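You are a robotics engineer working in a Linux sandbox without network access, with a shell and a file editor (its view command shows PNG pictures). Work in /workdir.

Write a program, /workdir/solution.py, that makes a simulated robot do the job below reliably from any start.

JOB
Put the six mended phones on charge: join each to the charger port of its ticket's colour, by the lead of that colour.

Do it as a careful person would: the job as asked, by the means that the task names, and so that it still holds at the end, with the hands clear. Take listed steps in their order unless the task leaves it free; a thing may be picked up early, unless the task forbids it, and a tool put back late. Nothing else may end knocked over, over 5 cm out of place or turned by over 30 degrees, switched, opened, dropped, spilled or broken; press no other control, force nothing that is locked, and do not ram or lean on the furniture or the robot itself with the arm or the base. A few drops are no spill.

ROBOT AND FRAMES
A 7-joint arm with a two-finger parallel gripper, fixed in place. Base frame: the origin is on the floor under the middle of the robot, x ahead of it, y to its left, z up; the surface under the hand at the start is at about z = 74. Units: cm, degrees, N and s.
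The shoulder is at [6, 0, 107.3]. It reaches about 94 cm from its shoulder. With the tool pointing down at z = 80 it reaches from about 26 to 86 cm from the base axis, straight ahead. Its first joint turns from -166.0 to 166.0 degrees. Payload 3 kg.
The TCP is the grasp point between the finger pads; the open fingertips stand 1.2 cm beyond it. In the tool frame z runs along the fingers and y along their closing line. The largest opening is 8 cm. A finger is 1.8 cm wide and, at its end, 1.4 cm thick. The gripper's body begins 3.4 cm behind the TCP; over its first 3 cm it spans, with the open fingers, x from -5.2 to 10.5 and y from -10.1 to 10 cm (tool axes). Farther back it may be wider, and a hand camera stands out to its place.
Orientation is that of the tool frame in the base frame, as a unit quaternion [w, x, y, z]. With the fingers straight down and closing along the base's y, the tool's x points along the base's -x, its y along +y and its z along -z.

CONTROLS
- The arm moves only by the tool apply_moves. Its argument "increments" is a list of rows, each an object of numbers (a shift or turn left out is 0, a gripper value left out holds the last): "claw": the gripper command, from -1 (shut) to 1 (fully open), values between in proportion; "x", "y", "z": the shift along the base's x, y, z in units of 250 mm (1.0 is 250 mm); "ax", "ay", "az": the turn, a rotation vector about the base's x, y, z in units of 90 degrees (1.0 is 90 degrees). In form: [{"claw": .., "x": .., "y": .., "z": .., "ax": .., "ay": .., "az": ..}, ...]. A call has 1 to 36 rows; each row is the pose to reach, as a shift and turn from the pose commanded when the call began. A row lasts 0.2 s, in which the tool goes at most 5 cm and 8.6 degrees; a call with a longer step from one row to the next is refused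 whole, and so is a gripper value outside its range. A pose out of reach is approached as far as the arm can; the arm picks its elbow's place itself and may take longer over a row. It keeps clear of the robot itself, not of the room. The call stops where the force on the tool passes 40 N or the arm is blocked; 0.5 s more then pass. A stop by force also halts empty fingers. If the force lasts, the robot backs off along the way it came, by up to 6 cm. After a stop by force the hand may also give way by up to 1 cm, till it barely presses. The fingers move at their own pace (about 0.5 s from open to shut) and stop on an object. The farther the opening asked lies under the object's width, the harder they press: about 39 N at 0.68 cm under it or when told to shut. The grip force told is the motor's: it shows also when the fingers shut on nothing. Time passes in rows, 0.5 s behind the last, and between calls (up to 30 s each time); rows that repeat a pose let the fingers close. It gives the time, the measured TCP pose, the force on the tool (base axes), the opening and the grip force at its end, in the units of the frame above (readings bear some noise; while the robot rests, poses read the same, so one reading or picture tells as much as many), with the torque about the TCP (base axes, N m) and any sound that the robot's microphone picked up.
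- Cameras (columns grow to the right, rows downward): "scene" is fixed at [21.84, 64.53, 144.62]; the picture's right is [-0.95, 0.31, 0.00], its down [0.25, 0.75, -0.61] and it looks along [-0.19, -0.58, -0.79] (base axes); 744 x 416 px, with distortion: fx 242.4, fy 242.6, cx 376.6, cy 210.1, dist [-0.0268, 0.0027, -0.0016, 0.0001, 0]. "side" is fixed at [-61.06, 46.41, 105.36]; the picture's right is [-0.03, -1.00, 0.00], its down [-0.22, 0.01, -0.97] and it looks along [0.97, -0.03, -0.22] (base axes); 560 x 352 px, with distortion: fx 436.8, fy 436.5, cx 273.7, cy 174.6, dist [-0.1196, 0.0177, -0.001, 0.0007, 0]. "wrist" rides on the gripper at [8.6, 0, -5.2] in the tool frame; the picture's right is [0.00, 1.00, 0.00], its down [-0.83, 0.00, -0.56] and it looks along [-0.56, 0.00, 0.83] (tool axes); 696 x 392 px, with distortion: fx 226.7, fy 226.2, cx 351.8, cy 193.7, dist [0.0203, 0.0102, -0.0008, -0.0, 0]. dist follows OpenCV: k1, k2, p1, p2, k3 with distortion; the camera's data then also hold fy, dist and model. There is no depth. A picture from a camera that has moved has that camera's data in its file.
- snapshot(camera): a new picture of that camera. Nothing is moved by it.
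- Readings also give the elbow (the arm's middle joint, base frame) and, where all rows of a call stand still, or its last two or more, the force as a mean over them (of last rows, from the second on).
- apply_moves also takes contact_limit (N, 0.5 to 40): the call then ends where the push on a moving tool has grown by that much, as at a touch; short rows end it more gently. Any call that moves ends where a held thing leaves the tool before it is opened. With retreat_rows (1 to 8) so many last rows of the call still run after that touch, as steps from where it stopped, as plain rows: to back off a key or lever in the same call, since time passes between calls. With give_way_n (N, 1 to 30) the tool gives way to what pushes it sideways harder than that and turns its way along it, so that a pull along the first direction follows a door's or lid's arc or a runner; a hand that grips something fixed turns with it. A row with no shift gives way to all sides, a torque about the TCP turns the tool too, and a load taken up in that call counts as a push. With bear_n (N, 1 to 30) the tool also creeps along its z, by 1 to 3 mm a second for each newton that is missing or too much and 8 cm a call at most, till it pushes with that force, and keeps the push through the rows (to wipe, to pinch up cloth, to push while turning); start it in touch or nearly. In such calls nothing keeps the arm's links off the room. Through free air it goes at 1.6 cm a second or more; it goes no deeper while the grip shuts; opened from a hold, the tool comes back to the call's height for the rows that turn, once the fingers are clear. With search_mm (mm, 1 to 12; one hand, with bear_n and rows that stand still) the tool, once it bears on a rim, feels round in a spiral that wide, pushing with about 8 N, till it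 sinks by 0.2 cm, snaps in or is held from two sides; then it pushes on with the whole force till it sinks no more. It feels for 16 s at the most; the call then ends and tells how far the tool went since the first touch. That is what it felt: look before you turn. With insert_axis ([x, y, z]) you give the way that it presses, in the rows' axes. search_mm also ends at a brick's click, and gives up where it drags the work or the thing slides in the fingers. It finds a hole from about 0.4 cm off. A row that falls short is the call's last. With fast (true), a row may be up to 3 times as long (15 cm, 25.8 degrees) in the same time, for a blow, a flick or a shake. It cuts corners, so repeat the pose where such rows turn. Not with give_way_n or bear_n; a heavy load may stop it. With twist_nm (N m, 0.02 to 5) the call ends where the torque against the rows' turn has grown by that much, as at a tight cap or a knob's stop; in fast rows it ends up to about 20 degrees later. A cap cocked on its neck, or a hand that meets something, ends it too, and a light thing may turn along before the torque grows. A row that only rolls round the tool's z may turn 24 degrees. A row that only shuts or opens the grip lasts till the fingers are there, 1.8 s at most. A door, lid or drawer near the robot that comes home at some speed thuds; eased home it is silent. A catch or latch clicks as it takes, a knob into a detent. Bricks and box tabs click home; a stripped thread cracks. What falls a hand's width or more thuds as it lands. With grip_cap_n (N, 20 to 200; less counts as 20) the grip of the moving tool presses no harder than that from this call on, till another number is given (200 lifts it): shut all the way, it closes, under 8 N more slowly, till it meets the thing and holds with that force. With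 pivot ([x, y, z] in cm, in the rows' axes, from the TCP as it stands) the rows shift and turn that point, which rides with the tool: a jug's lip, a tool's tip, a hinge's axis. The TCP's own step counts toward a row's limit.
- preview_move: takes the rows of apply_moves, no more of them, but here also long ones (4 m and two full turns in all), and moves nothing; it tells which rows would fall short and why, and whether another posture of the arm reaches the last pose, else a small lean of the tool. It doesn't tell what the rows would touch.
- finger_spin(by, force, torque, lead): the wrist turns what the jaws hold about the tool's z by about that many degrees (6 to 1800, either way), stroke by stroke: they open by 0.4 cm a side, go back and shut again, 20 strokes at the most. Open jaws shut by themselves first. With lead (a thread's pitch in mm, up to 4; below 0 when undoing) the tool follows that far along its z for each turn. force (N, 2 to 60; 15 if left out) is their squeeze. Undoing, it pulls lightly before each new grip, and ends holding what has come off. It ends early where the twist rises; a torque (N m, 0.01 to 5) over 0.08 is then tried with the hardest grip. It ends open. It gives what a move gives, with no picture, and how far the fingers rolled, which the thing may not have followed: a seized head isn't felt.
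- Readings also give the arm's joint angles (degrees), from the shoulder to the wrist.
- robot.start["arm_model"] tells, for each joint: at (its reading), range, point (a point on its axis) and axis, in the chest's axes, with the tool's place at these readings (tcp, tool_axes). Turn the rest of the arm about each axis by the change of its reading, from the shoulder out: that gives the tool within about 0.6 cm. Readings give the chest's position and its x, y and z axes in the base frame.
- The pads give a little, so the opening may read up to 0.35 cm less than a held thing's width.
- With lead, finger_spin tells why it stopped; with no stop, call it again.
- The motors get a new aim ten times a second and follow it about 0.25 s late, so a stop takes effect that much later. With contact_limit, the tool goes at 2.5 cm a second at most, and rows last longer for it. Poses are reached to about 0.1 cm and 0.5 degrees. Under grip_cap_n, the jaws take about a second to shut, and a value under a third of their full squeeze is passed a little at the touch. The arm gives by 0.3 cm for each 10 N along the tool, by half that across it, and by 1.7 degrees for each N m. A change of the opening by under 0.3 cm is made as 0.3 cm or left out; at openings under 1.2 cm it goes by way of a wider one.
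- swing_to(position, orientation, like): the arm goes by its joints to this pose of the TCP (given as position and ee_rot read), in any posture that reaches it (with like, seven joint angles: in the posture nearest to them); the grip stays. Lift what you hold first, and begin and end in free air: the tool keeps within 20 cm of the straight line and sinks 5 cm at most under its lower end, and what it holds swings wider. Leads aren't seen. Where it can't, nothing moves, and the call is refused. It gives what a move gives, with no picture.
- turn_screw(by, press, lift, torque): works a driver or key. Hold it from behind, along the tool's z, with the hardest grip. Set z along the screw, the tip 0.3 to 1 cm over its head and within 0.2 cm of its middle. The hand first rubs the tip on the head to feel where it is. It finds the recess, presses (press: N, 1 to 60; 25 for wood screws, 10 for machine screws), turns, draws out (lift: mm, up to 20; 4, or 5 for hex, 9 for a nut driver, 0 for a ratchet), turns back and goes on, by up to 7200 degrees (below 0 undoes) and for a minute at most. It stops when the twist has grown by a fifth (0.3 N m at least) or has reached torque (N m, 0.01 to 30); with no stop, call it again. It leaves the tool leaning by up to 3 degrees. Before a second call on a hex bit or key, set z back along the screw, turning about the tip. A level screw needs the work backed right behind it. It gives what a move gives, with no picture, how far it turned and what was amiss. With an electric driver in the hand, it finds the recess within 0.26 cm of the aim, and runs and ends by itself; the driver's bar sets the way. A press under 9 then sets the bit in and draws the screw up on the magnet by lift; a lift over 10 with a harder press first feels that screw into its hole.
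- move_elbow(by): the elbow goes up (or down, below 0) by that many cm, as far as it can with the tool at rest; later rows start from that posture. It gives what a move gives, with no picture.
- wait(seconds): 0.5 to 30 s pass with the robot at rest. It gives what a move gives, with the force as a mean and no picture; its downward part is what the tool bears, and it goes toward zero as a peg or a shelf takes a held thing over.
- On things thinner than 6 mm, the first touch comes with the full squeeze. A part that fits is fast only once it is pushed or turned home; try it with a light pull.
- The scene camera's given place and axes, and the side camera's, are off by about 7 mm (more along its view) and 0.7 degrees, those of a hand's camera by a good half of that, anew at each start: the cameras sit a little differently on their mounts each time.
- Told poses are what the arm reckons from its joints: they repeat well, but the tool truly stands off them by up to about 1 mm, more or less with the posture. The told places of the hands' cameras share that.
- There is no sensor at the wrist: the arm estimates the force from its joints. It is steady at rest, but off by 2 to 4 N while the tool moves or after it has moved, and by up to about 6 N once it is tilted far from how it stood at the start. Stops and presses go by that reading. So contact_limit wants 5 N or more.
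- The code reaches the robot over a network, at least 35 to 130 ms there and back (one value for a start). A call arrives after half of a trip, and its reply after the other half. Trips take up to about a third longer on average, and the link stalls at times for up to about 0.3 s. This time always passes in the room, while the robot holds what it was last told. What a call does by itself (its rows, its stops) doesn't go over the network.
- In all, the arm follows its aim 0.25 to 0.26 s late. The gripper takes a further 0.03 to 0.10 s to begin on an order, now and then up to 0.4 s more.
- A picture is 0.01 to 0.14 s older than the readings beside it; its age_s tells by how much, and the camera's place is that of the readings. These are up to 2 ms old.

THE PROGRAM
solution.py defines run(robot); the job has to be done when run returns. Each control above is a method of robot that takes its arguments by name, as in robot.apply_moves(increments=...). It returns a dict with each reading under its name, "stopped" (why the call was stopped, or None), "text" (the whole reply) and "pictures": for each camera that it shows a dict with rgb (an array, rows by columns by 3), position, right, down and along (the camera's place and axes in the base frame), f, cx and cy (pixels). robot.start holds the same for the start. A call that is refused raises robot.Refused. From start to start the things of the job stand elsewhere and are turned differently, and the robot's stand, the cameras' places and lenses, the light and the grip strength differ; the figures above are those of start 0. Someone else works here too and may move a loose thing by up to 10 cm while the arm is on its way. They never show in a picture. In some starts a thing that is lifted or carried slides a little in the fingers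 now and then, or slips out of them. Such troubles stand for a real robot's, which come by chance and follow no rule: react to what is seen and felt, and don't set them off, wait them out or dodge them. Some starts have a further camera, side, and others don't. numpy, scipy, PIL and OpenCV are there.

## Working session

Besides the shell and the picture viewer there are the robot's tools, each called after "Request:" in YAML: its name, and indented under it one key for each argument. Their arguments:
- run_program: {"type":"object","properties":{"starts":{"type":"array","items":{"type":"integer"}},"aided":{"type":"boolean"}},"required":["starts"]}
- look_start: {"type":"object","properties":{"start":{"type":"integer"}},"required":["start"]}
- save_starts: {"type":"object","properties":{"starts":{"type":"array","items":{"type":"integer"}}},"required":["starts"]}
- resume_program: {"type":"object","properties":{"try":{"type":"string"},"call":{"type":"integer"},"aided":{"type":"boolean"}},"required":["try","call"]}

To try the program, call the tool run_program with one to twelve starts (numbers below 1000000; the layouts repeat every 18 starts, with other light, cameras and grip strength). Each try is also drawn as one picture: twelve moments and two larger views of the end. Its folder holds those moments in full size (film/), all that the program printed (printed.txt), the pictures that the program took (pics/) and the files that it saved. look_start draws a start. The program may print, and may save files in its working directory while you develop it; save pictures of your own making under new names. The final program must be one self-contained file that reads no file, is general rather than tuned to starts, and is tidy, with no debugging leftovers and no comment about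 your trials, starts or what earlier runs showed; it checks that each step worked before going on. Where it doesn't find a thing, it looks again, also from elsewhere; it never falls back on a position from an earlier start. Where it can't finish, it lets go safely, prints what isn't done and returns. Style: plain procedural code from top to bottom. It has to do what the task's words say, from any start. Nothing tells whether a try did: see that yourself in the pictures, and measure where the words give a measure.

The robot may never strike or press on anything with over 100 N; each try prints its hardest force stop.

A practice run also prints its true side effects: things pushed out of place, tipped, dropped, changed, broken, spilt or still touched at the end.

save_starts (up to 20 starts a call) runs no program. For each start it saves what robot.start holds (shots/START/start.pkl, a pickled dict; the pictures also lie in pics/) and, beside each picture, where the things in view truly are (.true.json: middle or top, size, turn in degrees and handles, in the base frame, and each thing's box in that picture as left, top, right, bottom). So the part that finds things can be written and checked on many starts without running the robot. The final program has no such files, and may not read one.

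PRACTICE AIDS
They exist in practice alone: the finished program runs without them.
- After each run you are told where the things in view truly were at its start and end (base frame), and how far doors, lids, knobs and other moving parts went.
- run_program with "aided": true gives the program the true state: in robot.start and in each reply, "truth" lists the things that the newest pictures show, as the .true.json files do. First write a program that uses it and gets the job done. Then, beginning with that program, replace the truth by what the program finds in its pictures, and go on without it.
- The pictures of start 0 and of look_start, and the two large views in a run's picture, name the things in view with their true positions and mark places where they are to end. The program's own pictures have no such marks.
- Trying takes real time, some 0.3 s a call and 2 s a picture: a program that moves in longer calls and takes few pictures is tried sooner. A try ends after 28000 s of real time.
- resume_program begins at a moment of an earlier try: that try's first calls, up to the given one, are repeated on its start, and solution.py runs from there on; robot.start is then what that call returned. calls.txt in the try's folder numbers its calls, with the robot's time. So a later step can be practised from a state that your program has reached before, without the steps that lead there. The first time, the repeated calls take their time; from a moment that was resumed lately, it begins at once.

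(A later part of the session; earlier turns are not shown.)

```bash
cd /workdir && cat mk.sh && wc -l src/*.py && cat src/p1.py
```

```text
cd /workdir; cat src/p1.py src/p2.py src/p3.py src/p4.py src/p6.py src/p5.py src/dev.py > solution.py; python -c "import solution"
   31 src/dev.py
   28 src/dev1.py
   13 src/dev2.py
   20 src/ex1.py
  306 src/p1.py
  139 src/p2.py
  112 src/p3.py
  425 src/p4.py
  125 src/p5.py
  117 src/p6.py
 1316 total
"""Join six phones to a six-port charger, each by the lead of its ticket's colour.

Lengths are in cm and angles in degrees.  The work frame has its origin on the bench under the
middle of the charger's front; x points into the sockets, y to the left and z up.  The hand frame
has its origin between the fingertips; x points away from the wrist camera and z up the fingers.
A plug's frame has its origin in the middle of its coloured body, and x points to its metal tip.
"""
import itertools

import cv2
import numpy as np
from scipy.sparse.csgraph import dijkstra
from scipy.spatial import cKDTree
from scipy.spatial.transform import Rotation

COLOURS = ["red", "orange", "yellow", "green", "blue", "purple"]
HUES = np.radians([0.0, 26.5, 51.0, 137.0, 224.5, 266.0])
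BARE, UNSEEN = -1, -2
BENCH_Z = 74.0

TCP_IN_HAND = np.array([[-1.0, 0, 0, 0], [0, 1, 0, 0], [0, 0, -1, 1.2], [0, 0, 0, 1]])

PORT_PITCH = 3.1
TOP_LABEL = dict(x=1.89, z=4.81, length=3.17, width=2.7)
FRONT_LABEL = dict(z=3.98, height=1.11, width=2.43)
TICKET = dict(x=4.21, z=3.08, length=5.78, width=5.05)
RACK_HEIGHT, RACK_LIP = 4.9, 0.9

PLUGS = dict(wide=dict(length=2.39, width=1.55, height=0.80, tip=0.87, grip=1.52, socket_z=2.45),
             slim=dict(length=2.19, width=1.18, height=0.67, tip=0.60, grip=1.14, socket_z=2.62))
RELIEF_LENGTH, RELIEF_WIDTH, CABLE_WIDTH = 1.05, 0.5, 0.35
FINGER_WIDTH, FINGER_THICK, FINGER_ROW = 1.8, 1.42, 245
WRIST_RANGE = (-100.0, 200.0)
TIP_GAP, CARRY_HEIGHT = 0.1, 9.0
HALF_LEAD = 23.0
PINCH_LEANS = (0, 12, -12, 24, -24, 36, -36)
CELL = 0.1
MOST_GOES = 34

state = {}


# ---------------------------------------------------------------- geometry

def pose(position=(0, 0, 0), yaw=0.0, pitch=0.0, roll=0.0):
    """Pose matrix; a positive pitch lowers the frame's x axis."""
    matrix = np.eye(4)
    matrix[:3, :3] = Rotation.from_euler("ZYX", [yaw, pitch, roll], degrees=True).as_matrix()
    matrix[:3, 3] = position
    return matrix


def angles(matrix):
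    return Rotation.from_matrix(matrix[:3, :3]).as_euler("ZYX", degrees=True)


def apply(matrix, points):
    return np.asarray(points, float) @ matrix[:3, :3].T + matrix[:3, 3]


def wrap(angle):
    return (angle + 180.0) % 360.0 - 180.0


def rectangle(centre, side_a, side_b):
    centre, a, b = np.array(centre, float), np.array(side_a) / 2, np.array(side_b) / 2
    return np.array([centre - a - b, centre + a - b, centre + a + b, centre - a + b])


# ---------------------------------------------------------------- arm

def hand_in_base(reading):
    w, x, y, z = reading["ee_rot"]
    tcp = np.eye(4)
    tcp[:3, :3] = Rotation.from_quat([x, y, z, w]).as_matrix()
    tcp[:3, 3] = reading["position"]
    return tcp @ np.linalg.inv(TCP_IN_HAND)


def hand():
    """The measured pose of the hand in the work frame."""
    return np.linalg.inv(state["frame"]) @ hand_in_base(state["reading"])


def aim():
    """The commanded pose of the hand in the work frame."""
    return np.linalg.inv(state["frame"]) @ state["aim_in_base"]


def force():
    """The force on the hand in the work frame."""
    reading = state["reading"]
    return np.array(reading.get("mean force", reading["contact_force"])) @ state["frame"][:3, :3]


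def wrist_turn(matrix):
    """The hand's yaw from the direction that points away from the robot, as the wrist counts it."""
    in_base = state["frame"] @ matrix
    bearing = np.degrees(np.arctan2(in_base[1, 3], in_base[0, 3] - 6.0))
    return wrap(angles(in_base)[0] - bearing - 50.0) + 50.0


def row_to(matrix, opening=None):
    """The row that takes the hand from its commanded pose to this one."""
    start, goal = state["aim_in_base"] @ TCP_IN_HAND, state["frame"] @ matrix @ TCP_IN_HAND
    shift = (goal[:3, 3] - start[:3, 3]) / 25.0
    turn = Rotation.from_matrix(goal[:3, :3] @ start[:3, :3].T).as_rotvec(degrees=True) / 90.0
    row = dict(zip(["x", "y", "z", "ax", "ay", "az"], map(float, [*shift, *turn])))
    if opening is not None:
        row["claw"] = float(np.clip(opening / 4.0 - 1.0, -1.0, 1.0))
    return row


def send(path, opening=None, **options):
    """Drive the hand through the poses of path, one row each; tell whether it got through."""
    for first in range(0, len(path), 36):
        part = path[first:first + 36]
        state["reading"] = state["robot"].apply_moves(increments=[row_to(goal, opening) for goal in part], **options)
        state["aim_in_base"] = state["frame"] @ part[-1]
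        if state["reading"]["stopped"] or "short by" in state["reading"]["text"]:
            log('  STOP', state["reading"]["stopped"], hand()[:3, 3].round(2), aim()[:3, 3].round(2), force().round(1))
            state["aim_in_base"] = hand_in_base(state["reading"])
            return False
    return True


def in_reach(matrix):
    return "would fall short" not in state["robot"].preview_move(increments=[row_to(matrix)])


def set_fingers(opening):
    send([aim()] * 3, opening)
    return state["reading"]["grip_width"]


def line(start, goal, step, turn_step=4.8):
    """Poses from start to goal, turning the way that the wrist allows."""
    first, last = angles(start), angles(goal)
    turn = wrap(last - first)
    turn[0] += 360.0 * round((wrist_turn(goal) - wrist_turn(start) - turn[0]) / 360.0)
    shift = goal[:3, 3] - start[:3, 3]
    count = int(max(1, np.ceil(np.linalg.norm(shift) / step), np.ceil(np.abs(turn).sum() / turn_step)))
    return [pose(start[:3, 3] + shift * i / count, *(first + turn * i / count)) for i in range(1, count + 1)]


def move(*goals, step=4.0, opening=None, rest=1, **options):
    """Go to each of the goals in turn, by straight lines."""
    path = [aim()]
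    for goal in goals:
        path += line(path[-1], goal, step)
    return send(path[1:] + path[-1:] * rest, opening, **options)


# ---------------------------------------------------------------- pictures

def told_camera(picture):
    u, _, vt = np.linalg.svd(np.array([picture["right"], picture["down"], picture["along"]], float).T)
    matrix = np.eye(4)
    matrix[:3, :3] = u @ vt
    matrix[:3, 3] = picture["position"]
    return matrix


def digest(picture):
    """White-balance a picture on the bench, and split it into the six colours."""
    rgb = picture["rgb"].astype(np.float32)
    upper = rgb[:240:3, ::3].reshape(-1, 3)
    plain = upper[upper.min(1) > 0.62 * upper.max(1)]
    plain = plain[plain.sum(1) >= np.median(plain.sum(1))] if len(plain) else upper
    rgb = cv2.GaussianBlur(rgb / np.maximum(np.median(plain, 0), 1.0), (0, 0), 0.5)
    high, chroma = rgb.max(2), rgb.max(2) - rgb.min(2)
    hue = np.radians(cv2.cvtColor(rgb, cv2.COLOR_RGB2HSV)[..., 0])
    off = np.abs((hue - HUES[:, None, None] + np.pi) % (2 * np.pi) - np.pi).astype(np.float32)
    maps = chroma * np.clip(1.3 - off / 0.33, 0.0, 1.0)
    coloured = (chroma > 0.3 * high) & (chroma > 0.1) & (off.min(0) < 0.33)
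    lens = np.array([[picture["f"], 0, picture["cx"]], [0, picture.get("fy", picture["f"]), picture["cy"]], [0, 0, 1]])
    label, faint = (np.where(mask, off.argmin(0), BARE).astype(np.int8) for mask in (coloured, coloured | (maps.max(0) > 0.15)))
    return dict(maps=maps, grey=rgb.mean(2), label=label, faint=faint, lens=lens,
                dist=np.array(picture.get("dist", np.zeros(5)), float))


def look():
    """A wrist picture with the pose that the hand, at rest in free air, had for it."""
    picture = state["robot"].snapshot(camera="wrist")["pictures"]["wrist"]
    view = digest(picture)
    view["hand_in_base"] = told_camera(picture) @ np.linalg.inv(state["told_mount"])
    state["aim_in_base"] = view["hand_in_base"]
    return view


def hand_of(view):
    return np.linalg.inv(state["frame"]) @ view["hand_in_base"]


def camera_of(view):
    return hand_of(view) @ state["mount"]


def project(view, points, camera=None):
    """Pixels of points; those far outside the field of view are put well off the picture."""
    camera = camera_of(view) if camera is None else camera
    local = (np.asarray(points, float) - camera[:3, 3]) @ camera[:3, :3]
    depth = np.maximum(local[..., 2], 1e-3)
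    x, y = np.clip(local[..., 0] / depth, -3, 3), np.clip(local[..., 1] / depth, -3, 3)
    k1, k2, p1, p2, k3 = view["dist"]
    r2 = x * x + y * y
    gain = 1 + r2 * (k1 + r2 * (k2 + r2 * k3))
    u = x * gain + 2 * p1 * x * y + p2 * (r2 + 2 * x * x)
    v = y * gain + 2 * p2 * x * y + p1 * (r2 + 2 * y * y)
    lens = view["lens"]
    return np.stack([lens[0, 0] * u + lens[0, 2], lens[1, 1] * v + lens[1, 2]], -1)


def on_plane(view, pixels, z):
    """The points at height z that these pixels show."""
    camera = camera_of(view)
    flat = cv2.undistortPoints(np.array(pixels, float).reshape(-1, 1, 2), view["lens"], view["dist"]).reshape(-1, 2)
    rays = np.c_[flat, np.ones(len(flat))] @ camera[:3, :3].T
    return camera[:3, 3] + rays * ((z - camera[2, 3]) / np.minimum(rays[:, 2], -1e-3))[:, None]


def sample(image, pixels, outside=0.0, smooth=True):
    pixels = pixels.astype(np.float32)
    return cv2.remap(image.astype(np.float32, copy=False), pixels[..., 0], pixels[..., 1],
                     cv2.INTER_LINEAR if smooth else cv2.INTER_NEAREST, borderValue=outside)


def grid(xs, ys, z):
    x, y = np.meshgrid(xs, ys, indexing="ij")
    return np.stack([x, y, np.full_like(x, z)], -1)


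# ---------------------------------------------------------------- fitting outlines

def outline_marks(view, corners, shapes, reach):
    """Find the edges of convex shapes within reach pixels of their projected corners.

    A shape is (corner indices, map index, whether its outline is closed).  Each mark holds the two
    corners of its side, its place along that side, the edge's pixel and the outward normal.
    """
    height, width = view["label"].shape
    steps = np.arange(-reach - 2.5, reach + 2.51, 0.25)
    marks, tried = [np.zeros((0, 7))], 0
    for indices, channel, closed in shapes:
        points = corners[indices]
        if np.abs(points - [width / 2, height / 2]).max() > width:
            continue
        order = indices[cv2.convexHull(points.astype(np.float32), returnPoints=False).ravel()] if closed else indices
        spots = []
        for i, j in zip(order, np.roll(order, -1) if closed else order[1:]):
            along = corners[j] - corners[i]
            length = np.linalg.norm(along)
            if length < 5.0:
                continue
            normal = np.array([along[1], -along[0]]) / length
            normal *= np.sign(normal @ (corners[i] - points.mean(0)))
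            spots += [[i, j, t, *(corners[i] + t * along), *normal]
                      for t in np.linspace(0.15, 0.85, int(np.clip(length / 3, 2, 12)))]
        spots = np.array(spots).reshape(-1, 7)
        spots = spots[(np.abs(spots[:, 3:5] - [width / 2, height / 2]) < [width / 2 - 8, height / 2 - 8]).all(1)]
        if not len(spots):
            continue
        tried += len(spots)
        profile = sample(view["maps"][channel], spots[:, None, 3:5] + steps[:, None] * spots[:, None, 5:7])
        inner, outer = profile[:, :-20], profile[:, 20:]
        drop = profile[:, 7:-13] - profile[:, 13:-7]
        drop = np.where((outer < 0.45 * inner) & (inner > 0.1), drop, 0.0) / (1 + (steps[10:-10] / (1.5 * reach)) ** 2)
        best = drop.argmax(1)
        around = np.take_along_axis(profile, best[:, None] + np.arange(3, 18), 1)
        share = (around - around[:, -1:]) / np.maximum(around[:, :1] - around[:, -1:], 1e-3)
        spots[:, 3:5] += (steps[best + 3] + 0.25 * (share.sum(1) - 0.5))[:, None] * spots[:, 5:7]
        marks.append(spots[(drop.max(1) > 0.04) & (best > 0) & (best < drop.shape[1] - 1)])
    return np.vstack(marks), tried


def mark_errors(corners, marks):
    first, second, share = corners[marks[:, 0].astype(int)], corners[marks[:, 1].astype(int)], marks[:, 2:3]
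    return ((first + share * (second - first) - marks[:, 3:5]) * marks[:, 5:7]).sum(1)


def fit(model, shapes, views, start, spread, reaches):
    """Adjust the values of model(values, view) -> corner pixels till its shapes lie on the pictures' edges.

    Gives the values and, for each view, the share of the outline that was found where it belongs.
    """
    start, spread = np.array(start, float), np.array(spread, float)
    values = start.copy()
    for reach in reaches:
        found = [outline_marks(view, model(values, view), shapes, reach) for view in views]

        def errors(trial):
            return np.concatenate([mark_errors(model(trial, view), marks) for view, (marks, _) in zip(views, found)])

        error = errors(values)
        slopes = np.array([errors(values + 0.01 * nudge) - error for nudge in np.diag(spread)]).T / 0.01
        change = np.zeros(len(values))
        for scale in np.array([1.0, 0.6, 0.35, 0.25, 0.25]) * reach:
            weights = 1.0 / (1 + ((error + slopes @ change) / scale) ** 2) ** 2
            change = np.linalg.solve(slopes.T @ (weights[:, None] * slopes) + np.eye(len(values)),
                                     (start - values) / spread - slopes.T @ (weights * error))
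        values = values + change * spread
    support = [np.sum(np.abs(mark_errors(model(values, view), marks)) < 1.0) / max(tried, 8)
               for view, (marks, tried) in zip(views, found)]
    return values, np.array(support)
```

```bash
cd /workdir && cat src/p4.py
```

```text
# ---------------------------------------------------------------- finding a plug and a way to take it

def name(plug):
    return f"{plug['kind']} {COLOURS[plug['colour']]} plug"


def leaned(matrix, angle):
    """The pose with the fingers leaned away from the robot by that angle."""
    outward = matrix[:2, 3] - np.linalg.inv(state["frame"])[:2, 3]
    axis = np.array([outward[1], -outward[0], 0.0]) / np.linalg.norm(outward)
    result = matrix.copy()
    result[:3, :3] = Rotation.from_rotvec(axis * angle, degrees=True).as_matrix() @ matrix[:3, :3]
    return result


def reachable(goal):
    """The pose, leaned where the arm would not reach it otherwise."""
    return next((option for option in (leaned(goal, angle) for angle in (0, 8, -8, 16, -16, 24, -24))
                 if in_reach(option)), goal)


def look_from(goal):
    move(reachable(goal), opening=8.0, rest=2)
    return look()


def rise(height):
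    here = aim()
    if here[2, 3] < height:
        move(pose([0, 0, height - here[2, 3]]) @ here, step=2.0, rest=0)


def survey_bench(shift=0.0):
    """Pictures of the bench in front of the rack, each with the corners of the part that it shows best."""
    stations = [-36.0, -18.0, 0.0, 18.0, 36.0]
    rise(CARRY_HEIGHT)
    return [(look_from(pose([-17.0 - shift, y + 6.0 + shift, 19.0], 90, 20)), (-36, y + shift - 12), (-1, y + shift + 12))
            for y in (stations if aim()[1, 3] < 6 else stations[::-1])]


def find_edge(survey):
    """How far from the rack the bench ends, by the strongest step in brightness along its front."""
    xs = np.arange(-45.0, -24.0, 0.2)
    grey = np.hstack([sample(view["grey"], project(view, grid(xs, np.arange(low[1] + 3, high[1] - 3, 0.3), 0.0)))
                      for view, low, high in survey])
    return xs[np.abs(grey[4:] - grey[:-4]).clip(0, 0.2).mean(1).argmax() + 2]


def loose_plugs(survey):
    """The plugs that lie on the bench, of the leads that are not yet joined at both ends."""
    plugs = []
    for colour in range(len(COLOURS)):
        kinds = [kind for kind in PLUGS if (colour, kind) not in state["home"]]
        if kinds:
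            blobs = [blob for view, low, high in survey for blob in match_plugs(view, colour, low, high)]
            plugs += assign_plugs(blobs, kinds)
    return plugs


def wrist_allows(matrix):
    return WRIST_RANGE[0] < wrist_turn(matrix) < WRIST_RANGE[1]


def facing(placed):
    """The level pose under a pose, pointing its way or, where the wrist can't, the other way."""
    level = pose([placed[0, 3], placed[1, 3], 0], np.degrees(np.arctan2(placed[1, 0], placed[0, 0])))
    return level if wrist_allows(level) else level @ pose(yaw=180)


def look_twice(level):
    """Two close pictures of a level pose on the bench: one from the side, one from behind."""
    def inside(goal):
        return pose([0, max(0.0, state["wall"] + 1.0 - apply(goal, hand_outline())[:, 1].min()), 0]) @ goal

    sides = [level @ pose(yaw=turn) @ pose([1.5, 0, 7.5]) for turn in (-50, 50)]
    sides = [side for side in sides if wrist_allows(side) and abs(wrist_turn(side) - wrist_turn(level)) < 90]
    side = min(sides, key=lambda option: abs(apply(option, [-10, 0, 0])[1]))
    return [look_from(inside(side)), look_from(inside(level @ pose([1.5, 0, 7.0])))]


def inspect(plug):
    """Look at a plug from close by and fit its pose anew; give the views, or None if it isn't there."""
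    for _ in range(2):
        level = facing(plug["pose"])
        views = look_twice(level)
        blobs = match_plugs(views[1], plug["colour"], level[:2, 3] - 10, level[:2, 3] + 10)
        fitting = [blob[plug["kind"]] for blob in blobs
                   if blob[plug["kind"]]["score"] > max(0.3, max(other["score"] for other in blob.values()) - 0.1)]
        if not fitting:
            log('  not there', [{k: round(float(v['score']), 2) for k, v in b.items()} for b in blobs])
            break
        found = max(fitting, key=lambda it: it["score"] - 0.03 * np.linalg.norm((it["pose"] - level)[:2, 3]))
        level_fit = pose([*found["pose"][:2, 3], PLUGS[plug["kind"]]["height"] / 2], angles(found["pose"])[0])
        fits = [fit_plug(plug["colour"], plug["kind"], level_fit @ pose([0, 0, lift], roll=roll), views,
                         [0.4, 0.4, 0.3, 8, 10, 10], [8, 6, 4, 3, 2, 2])
                for lift, roll in [(0.0, 0), (0.35, 90), (0.4, 45), (0.4, -45), (0.7, 0)]]
        plug["pose"], support = max(fits, key=lambda it: it[1].sum() + 0.15 * (it is fits[0]))
        change = np.linalg.inv(level) @ facing(plug["pose"])
        log('  inspect', plug["pose"][:3, 3].round(2), angles(plug["pose"]).round(), support.round(2), round(float(found['score']), 2), [round(float(f[1].sum()),2) for f in fits])
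        if support.min() > 0.3 and np.linalg.norm(change[:2, 3]) < 2.0 and abs(angles(change)[0]) < 25:
            return views
    state["mistaken"][plug["colour"]].append(level[:2, 3])
    return None


def obstacles(colour, views, level, plugs, target=None, top=3.7):
    """Maps in a level frame: where anything stands, and where anything does that must not get between the fingers."""
    xs, ys = np.arange(-70, 71) * CELL, np.arange(-45, 46) * CELL
    taken, foreign = np.zeros((2, len(xs), len(ys)), bool)
    besides = [without(view, [target], 0.12) for view in views] if target else views
    for z in np.arange(0.2, top, 0.3):
        points = apply(level, grid(xs, ys, z))
        first, second = (labels_at(view, points) for view in views)
        solid = (first == second) & (first >= 0)
        if z < 0.3:
            solid |= (first != BARE) & (second != BARE) & (np.maximum(first, second) >= 0)
        taken |= solid
        foreign |= solid & (first != colour) & (second != colour)
        if target and z > target["pose"][2, 3] + 0.9:
            foreign |= solid & np.any([labels_at(view, points) >= 0 for view in besides], 0)
    cells = apply(level, grid(xs, ys, 0.0))
    for plug in plugs + seated_plugs():
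        local, size = apply(np.linalg.inv(plug["pose"]), cells + [0, 0, plug["pose"][2, 3]]), PLUGS[plug["kind"]]
        body = ((np.abs(local[..., 0] - size["tip"] / 2) < (size["length"] + size["tip"]) / 2)
                & (np.abs(local[..., 1]) < size["width"] / 2 - 0.1) & (np.abs(local[..., 2]) < 0.5))
        taken |= body
        foreign |= body & (plug is not target)
    return np.float32(taken) + 10.0 * (cells[..., 0] > -RACK_LIP), np.float32(foreign)


def area(image, back, front, right, left):
    """The sum of a map from obstacles() over a rectangle, in square cm."""
    i, k, j, m = np.round(np.array([back, front, right, left]) / CELL).astype(int) + [70, 71, 45, 46]
    return float(image[max(i, 0):max(k, 0), max(j, 0):max(m, 0)].sum()) * CELL ** 2


def finger_area(image, first, last, side, opening, margin):
    """What the two fingers cover on their way along the plug from first to last."""
    back, front = min(first, last) - FINGER_WIDTH / 2 - margin, max(first, last) + FINGER_WIDTH / 2 + margin
    inner, outer = opening / 2 - margin, opening / 2 + FINGER_THICK + margin
    return area(image, back, front, side + inner, side + outer) + area(image, back, front, side - outer, side - inner)


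def plan_grasp(level, taken, foreign, width, holds, entries):
    """Choose where along a level pose the fingers come down, and where they close after sliding there."""
    misses = [apply(np.linalg.inv(level), place) for place in state["misses"]]
    best = None
    for (rank, hold), play in itertools.product(enumerate(holds), (0.55, 0.9, 1.3)):
        opening = width + play
        for entry in np.r_[hold, entries]:
            pushed = finger_area(taken, entry, hold, 0.0, opening, 0.0)
            caught = area(foreign, hold - 1.0, hold + 1.0, -opening / 2, opening / 2)
            base = (pushed + 16.0 * caught + 0.15 * rank + 0.2 * abs(play - 0.9) + 0.4 * abs(entry - hold)
                    + 1.5 * sum(np.hypot(x - entry, y) < 0.8 for x, y, _ in misses))
            for gap, side in [(opening, 0.0), (opening, 0.15), (opening, -0.15), (1.25, 0.0), (0.0, 0.0)]:
                cost = (base + 10.0 * finger_area(taken, entry, entry, side, gap, 0.05)
                        + 1.5 * finger_area(taken, entry, entry, side, gap, 0.2) + 0.3 * (gap != opening) + 0.3 * abs(side))
                if best is None or cost < best["cost"]:
                    best = dict(cost=cost, hold=hold, opening=opening, entry=entry, gap=gap, side=side)
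    return dict(best, level=level)


def plan_plug_grasp(plug, views, plugs):
    size, level = PLUGS[plug["kind"]], facing(plug["pose"])
    way = np.sign(level[:3, 0] @ plug["pose"][:3, 0])
    width = abs(plug["pose"][2, 2]) * size["width"] + abs(plug["pose"][2, 1]) * size["height"]
    taken, foreign = obstacles(plug["colour"], views, level, plugs, plug)
    plan = plan_grasp(level, taken, foreign, width, way * (size["length"] / 2 - np.array([1.4, 1.7, 2.0])),
                      way * np.arange(-2.75, 3.6, 0.25))
    ahead = sorted([plan["hold"], way * (size["length"] / 2 + size["tip"])])
    plan["draw_back"] = -2.5 * way * (area(foreign, *ahead, -width / 2, width / 2) > 0.08)
    log('  plan', {k: round(float(v), 2) for k, v in plan.items() if k != 'level'}, 'way', way)
    dump('obst', taken, foreign, plan)
    return plan


def hand_outline():
    """Points of the underside of the hand's body and of its camera."""
    return np.vstack([grid(np.linspace(-5.2, 5.2, 5), np.linspace(-10, 10, 11), 4.6).reshape(-1, 3),
                      [[-10.5, -2.2, 5.2], [-10.5, 2.2, 5.2], [-10.5, 0, 9.0], [5.2, -10, 11], [5.2, 10, 11]]])


def hand_is_clear(matrix):
    """Whether the hand's body stays off the bench, the rack and the wall."""
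    x, y, z = apply(matrix, hand_outline()).T
    floor = np.where(x < -0.5, 1.0, np.where(np.abs(y) < 3.3 * PORT_PITCH, RACK_HEIGHT, 3.9))
    return bool((z > floor).all() and (y > state["wall"]).all())


def low_pose(level, lean, tilt, opening):
    """The hand's pose over a level pose, pitched by lean and tilted back from the rack, with its fingers at the bench."""
    matrix = level @ pose(pitch=-lean)
    matrix[:3, :3] = pose(pitch=-tilt)[:3, :3] @ matrix[:3, :3]
    tips = rectangle([0, 0, 0], [FINGER_WIDTH, 0, 0], [0, opening + 2 * FINGER_THICK, 0])
    matrix[2, 3] += TIP_GAP - apply(matrix, tips)[:, 2].min()
    return matrix


def needed_lean(colour, kind):
    """The least lean of the hand at which the arm reaches this socket with room to push."""
    beyond = pose([0.8, 0, -0.4]) @ socket_pose(colour, kind)
    return next((lean for lean in range(3, 21, 3) if in_reach(beyond @ pose(pitch=-lean))), 21)


# ---------------------------------------------------------------- taking, carrying and plugging in

def grasp_pose(plan, leans, tilts):
    """The hand's pose for a planned grasp, with the first lean and tilt at which it has room and reach."""
    options = (low_pose(plan["level"] @ pose([plan["hold"], 0, 0]), lean, tilt, plan["opening"])
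               for lean in leans for tilt in tilts)
    return next((option for option in options if hand_is_clear(option) and in_reach(option)), None)


def close_on(plan, leans, tilts=(0, 3, 6)):
    """Bring the fingers down as planned and shut them; give the opening, or 0 if they did not get there."""
    level, grasp = plan["level"], grasp_pose(plan, leans, tilts)
    state["misses"].append(apply(level, [plan["entry"], 0, 0]))
    if grasp is None:
        log('  no grasp pose')
        return 0.0

    def along(x, y=0.0, z=0.0):
        return pose(level[:3, :3] @ [x - plan["hold"], y, z]) @ grasp

    move(along(plan["entry"], plan["side"], 6.0), along(plan["entry"], plan["side"], 3.5), opening=plan["gap"], rest=2)
    move(along(plan["entry"], plan["side"]), step=0.5, contact_limit=7)
    if hand()[2, 3] > grasp[2, 3] + 0.25:
        return 0.0
    if plan["entry"] != plan["hold"] or plan["side"]:
        move(along(plan["entry"]), opening=plan["opening"], rest=2)
        if not move(grasp, step=0.5, contact_limit=8):
            return 0.0
    grip = set_fingers(0.0)
    log('  grip', grip, hand()[:3, 3].round(2), force().round(1))
    return grip


def let_go(play):
    """Open the fingers a little and lift them off."""
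    set_fingers(max(state["reading"]["grip_width"] + play, 1.3))
    move(pose([0, 0, 3.5]) @ aim(), step=0.7, rest=0, contact_limit=12)


def take(plug, plan):
    """Grip a plug from above and lift it; give its pose in the hand, or None with the hand empty."""
    size = PLUGS[plug["kind"]]
    least = needed_lean(plug["colour"], plug["kind"]) + np.clip(-angles(plug["pose"])[1], 0, 12)
    grip = close_on(plan, (least, max(least, 12), 20, 3, -10))
    rolled = abs(plug["pose"][2, 1])
    if not (0.55 < grip < size["grip"] + 0.35 if rolled > 0.25 else abs(grip - size["grip"]) < 0.1):
        let_go(0.8)
        return None
    state["misses"].pop()
    held = np.linalg.inv(hand()) @ plug["pose"]
    yaw, pitch, roll = angles(held)
    flat = abs(grip - size["grip"]) < 0.04
    held = pose([held[0, 3], 0, held[2, 3]], 180.0 * (abs(yaw) > 90), pitch, 0.0 if flat else roll)
    dump('grip', plug, held)
    if plan["draw_back"]:
        move(pose(plan["level"][:3, :3] @ [plan["draw_back"], 0, 0.05]) @ aim(), step=0.5, rest=0, contact_limit=8)
    move(pose([min(0.0, -4.5 - aim()[0, 3]), 0, 3.0]) @ aim(), step=1.0, rest=0, contact_limit=10)
    return held


def trace_cable(plug, view):
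    """Level poses along the cable behind a plug, as far as the view shows it."""
    behind = grid(np.arange(-1.5, 0.0, 0.1), np.linspace(-0.15, 0.15, 3), 0.2)
    turns = np.arange(-30, 31, 5)
    here = pose([*apply(plug["pose"], [-PLUGS[plug["kind"]]["length"] / 2 - RELIEF_LENGTH, 0, 0])[:2], 0],
                angles(plug["pose"])[0])
    path = []
    while len(path) < 20:
        seen = np.array([labels_at(view, apply(here @ pose(yaw=turn), behind)).ravel() for turn in turns])
        best = np.argmax((seen == plug["colour"]).mean(1) + 0.5 * (seen >= 0).mean(1) - 0.004 * np.abs(turns))
        if np.mean(seen[best] < 0) > 0.6:
            break
        here = here @ pose(yaw=turns[best]) @ pose([-0.5, 0, 0])
        path.append(here)
    return path


def drag_out(plug, plugs, worth):
    """Pinch a plug's cable where it lies free and draw the plug out to a clearer place, if that costs less than worth."""
    views = look_twice(facing(plug["pose"] @ pose([-5.0, 0, 0])))
    plans = []
    for count, spot in enumerate(trace_cable(plug, views[1])):
        taken, foreign = obstacles(plug["colour"], views, facing(spot), plugs, plug)
        plan = plan_grasp(facing(spot), taken, foreign, CABLE_WIDTH + 0.35, [0.0], [])
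        between = apply(spot, grid(np.linspace(-0.8, 0.8, 9), np.linspace(-0.1, 0.1, 3), 0.2))
        missing = max(np.mean(labels_at(view, between) == BARE) for view in views)
        plans.append(dict(plan, cost=plan["cost"] + 0.06 * count + 2.0 * missing, spot=spot))
    plan = min(plans, key=lambda it: it["cost"], default=None)
    log('  drag plans', [round(float(it["cost"]), 1) for it in plans], round(worth, 1))
    if plan is None or plan["cost"] > worth:
        return False
    pulls = []
    for turn in range(-75, 76, 25):
        way = plan["spot"] @ pose(yaw=turn)
        foreign = obstacles(plug["colour"], views, way, plugs, plug)[1]
        for distance in (4.0, 6.0):
            shift = -distance * way[:3, 0]
            end = facing(pose(shift) @ plug["pose"])
            clutter = area(obstacles(plug["colour"], views, end, plugs, plug)[1], -2.0, 2.0, -2.6, 2.6)
            astray = max(end[0, 3] + 6.0, 0.0) + max(-22.0 - plan["spot"][0, 3] - shift[0], 0.0)
            pulls.append((area(foreign, -distance - 0.9, 0.0, -1.8, 1.8) + clutter + astray + 0.004 * abs(turn), shift))
    shift = min(pulls, key=lambda it: it[0])[1]
    log('  drag', plan["spot"][:2, 3].round(1), shift.round(1), round(min(it[0] for it in pulls), 1))
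    dump('obst', *obstacles(plug["colour"], views, plan["level"], plugs, plug), plan)
    if 0.15 < close_on(plan, (0, 10, 20)) < 0.6:
        move(pose(shift + [0, 0, 0.2]) @ aim(), step=0.5, contact_limit=8)
    let_go(0.9)
    return True


def carry(goal):
    """Lift what the hand holds, take it over and lower it to goal; tell whether the lead let it get there."""
    for top, limit in ((CARRY_HEIGHT, 9), (6.0, 12), (4.5, 15)):
        start = aim()
        height = np.clip(0.5 * np.linalg.norm((goal - start)[:2, 3]), 4.5, top)
        stations = [pose([0, 0, max(0.0, height - it[2, 3])]) @ it for it in (start, goal)]
        if move(*stations, goal, step=2.0, rest=2, contact_limit=limit):
            return True
        if state["reading"]["grip_width"] < 0.2:
            break
    return False


def check_hold(plug, held, view):
    """The plug's pose in the hand as the view shows it, or None if it is not fit to be plugged in."""
    size = PLUGS[plug["kind"]]
    fits = [fit_plug(plug["colour"], plug["kind"], hand_of(view) @ held @ pose([slide, 0, 0]), [view],
                     [0.3, 0.1, 0.1, 2, 5, 5], [10, 7, 4, 3, 2, 2]) for slide in (0.0, 0.5, -0.5)]
    placed, support = max(fits, key=lambda it: it[1][0] + 0.1 * (it is fits[0]))
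    seen = np.linalg.inv(hand_of(view)) @ placed
    nose = labels_at(view, apply(placed, grid(np.arange(0.0, size["length"] / 2 + size["tip"], 0.05),
                                              np.linspace(-0.3, 0.3, 7), size["height"] / 2)))
    covered = np.mean((nose >= 0) & (nose != plug["colour"]))
    log('  held', held[:3, 3].round(2), angles(held).round(1), '->', seen[:3, 3].round(2), angles(seen).round(1), support.round(2), 'cov', round(covered, 2), state["reading"]["grip_width"])
    seen = seen if support[0] > 0.35 else held
    if abs(state["reading"]["grip_width"] - size["grip"]) > 0.18 or abs(angles(seen)[2]) > 12:
        return None
    return seen if seen[0, 3] + size["length"] / 2 > FINGER_WIDTH / 2 + 0.1 else None


def put_down(plug, held, survey):
    """Lay the held plug on a bare patch of the bench, towards its socket and where it has not lain yet."""
    xs, ys = np.arange(-26.0, 0.0, 0.2), np.arange(-40.0, 40.0, 0.2)
    seen = np.array([labels_at(view, grid(xs, ys, 0.2)) for view, _, _ in survey])
    busy = np.float32((seen >= 0).any(0) & (seen != plug["colour"]).all(0))
    places = grid(xs, ys, 0.0)

    def distance(matrix):
        return np.linalg.norm(places[..., :2] - matrix[:2, 3], axis=2)

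    cost = 200 * cv2.blur(busy, (35, 35)) + 0.5 * distance(aim())
    cost += 0.6 * distance(pose([-9, 0, 0]) @ socket_pose(plug["colour"], plug["kind"]))
    cost += 100.0 * ((places[..., 0] > -7) | (places[..., 0] < -21) | (np.abs(places[..., 1]) > 33))
    for earlier in state["tries"][name(plug)]:
        cost += 3.0 * np.maximum(9.0 - distance(earlier), 0.0)
    other = (plug["colour"], "slim" if plug["kind"] == "wide" else "wide")
    if other in state["home"]:
        cost += 10.0 * np.maximum(distance(socket_pose(*other)) - 27.0, 0.0)
    place = places[np.unravel_index(cost.argmin(), cost.shape)]
    way = np.sign(held[0, 0])
    goal = low_pose(pose(place, 0.0 if way > 0 else 150.0), np.clip(way * angles(held)[1], -15, 20), 0, 1.5)
    log('  put down', place.round(1))
    carry(pose([0, 0, 2.0]) @ goal)
    move(pose([0, 0, goal[2, 3] + 0.3 - aim()[2, 3]]) @ aim(), step=0.5, contact_limit=7)
    let_go(1.5)


def lower_between(goal):
    """Lower the hand to goal, feeling for the gap between the plugs on either side."""
    for side in (0.0, 0.2, -0.2, 0.4, -0.4):
        move(pose([0, side, 1.2]) @ goal, step=1.0, rest=0, contact_limit=10)
        move(pose([0, side, 0.0]) @ goal, step=0.4, rest=2, contact_limit=6)
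        if hand()[2, 3] < goal[2, 3] + 0.15:
            break
        log('  landed', side, (hand() - goal)[:3, 3].round(2))
    move(goal, step=0.4, rest=2, contact_limit=12)


def push_home(plug, seated):
    """Push the held plug along its axis to the hand pose seated, and on till it snaps in."""
    size = PLUGS[plug["kind"]]
    clear = pose([-size["tip"] - 0.35, 0, 0]) @ seated
    lower_between(clear)
    rest = force()
    trace = []
    for depth in np.arange(-size["tip"] + 0.1, 1.3, 0.15):
        through = send([pose([depth, 0, 0]) @ seated] * 2)
        push, gap = rest - force(), (seated - hand())[0, 3]
        snapped = "snap" in state["reading"]["text"]
        trace.append((round(depth, 2), round(gap, 2), push.round().astype(int).tolist()))
        if snapped or not through or push[0] > (22 if gap > size["tip"] - 0.2 else 32):
            break
    log('  push', snapped, rest.round(1), (hand() - seated)[:3, 3].round(2), ' '.join(f'{a}:{b}:{c}' for a, b, c in trace).replace(', ', ','))
    if snapped:
        move(pose(hand()[:3, 3] - aim()[:3, 3]) @ aim(), rest=2)
    else:
        move(clear, step=0.4)
    return snapped


def plug_in(plug, held):
    """Carry the held plug to its socket and push it home; tell whether it snapped in."""
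    socket = socket_pose(plug["colour"], plug["kind"])
    for attempt in range(3):
        if not carry(pose([-4.0, 0, 1.3]) @ socket @ np.linalg.inv(held)):
            return False
        view = look()
        held = check_hold(plug, held, view)
        if held is None:
            return False
        socket = sight_socket(plug["colour"], plug["kind"], view)
        if not in_reach(pose([0.4, 0, 0]) @ socket @ np.linalg.inv(held)):
            log('  out of reach')
            return False
        if push_home(plug, socket @ np.linalg.inv(held)):
            set_fingers(PLUGS[plug["kind"]]["grip"] + (0.33 if plug["kind"] == "wide" else 0.8))
            move(aim() @ pose([0, 0, 3.0]), step=0.5, rest=0)
            return True
    return False
```

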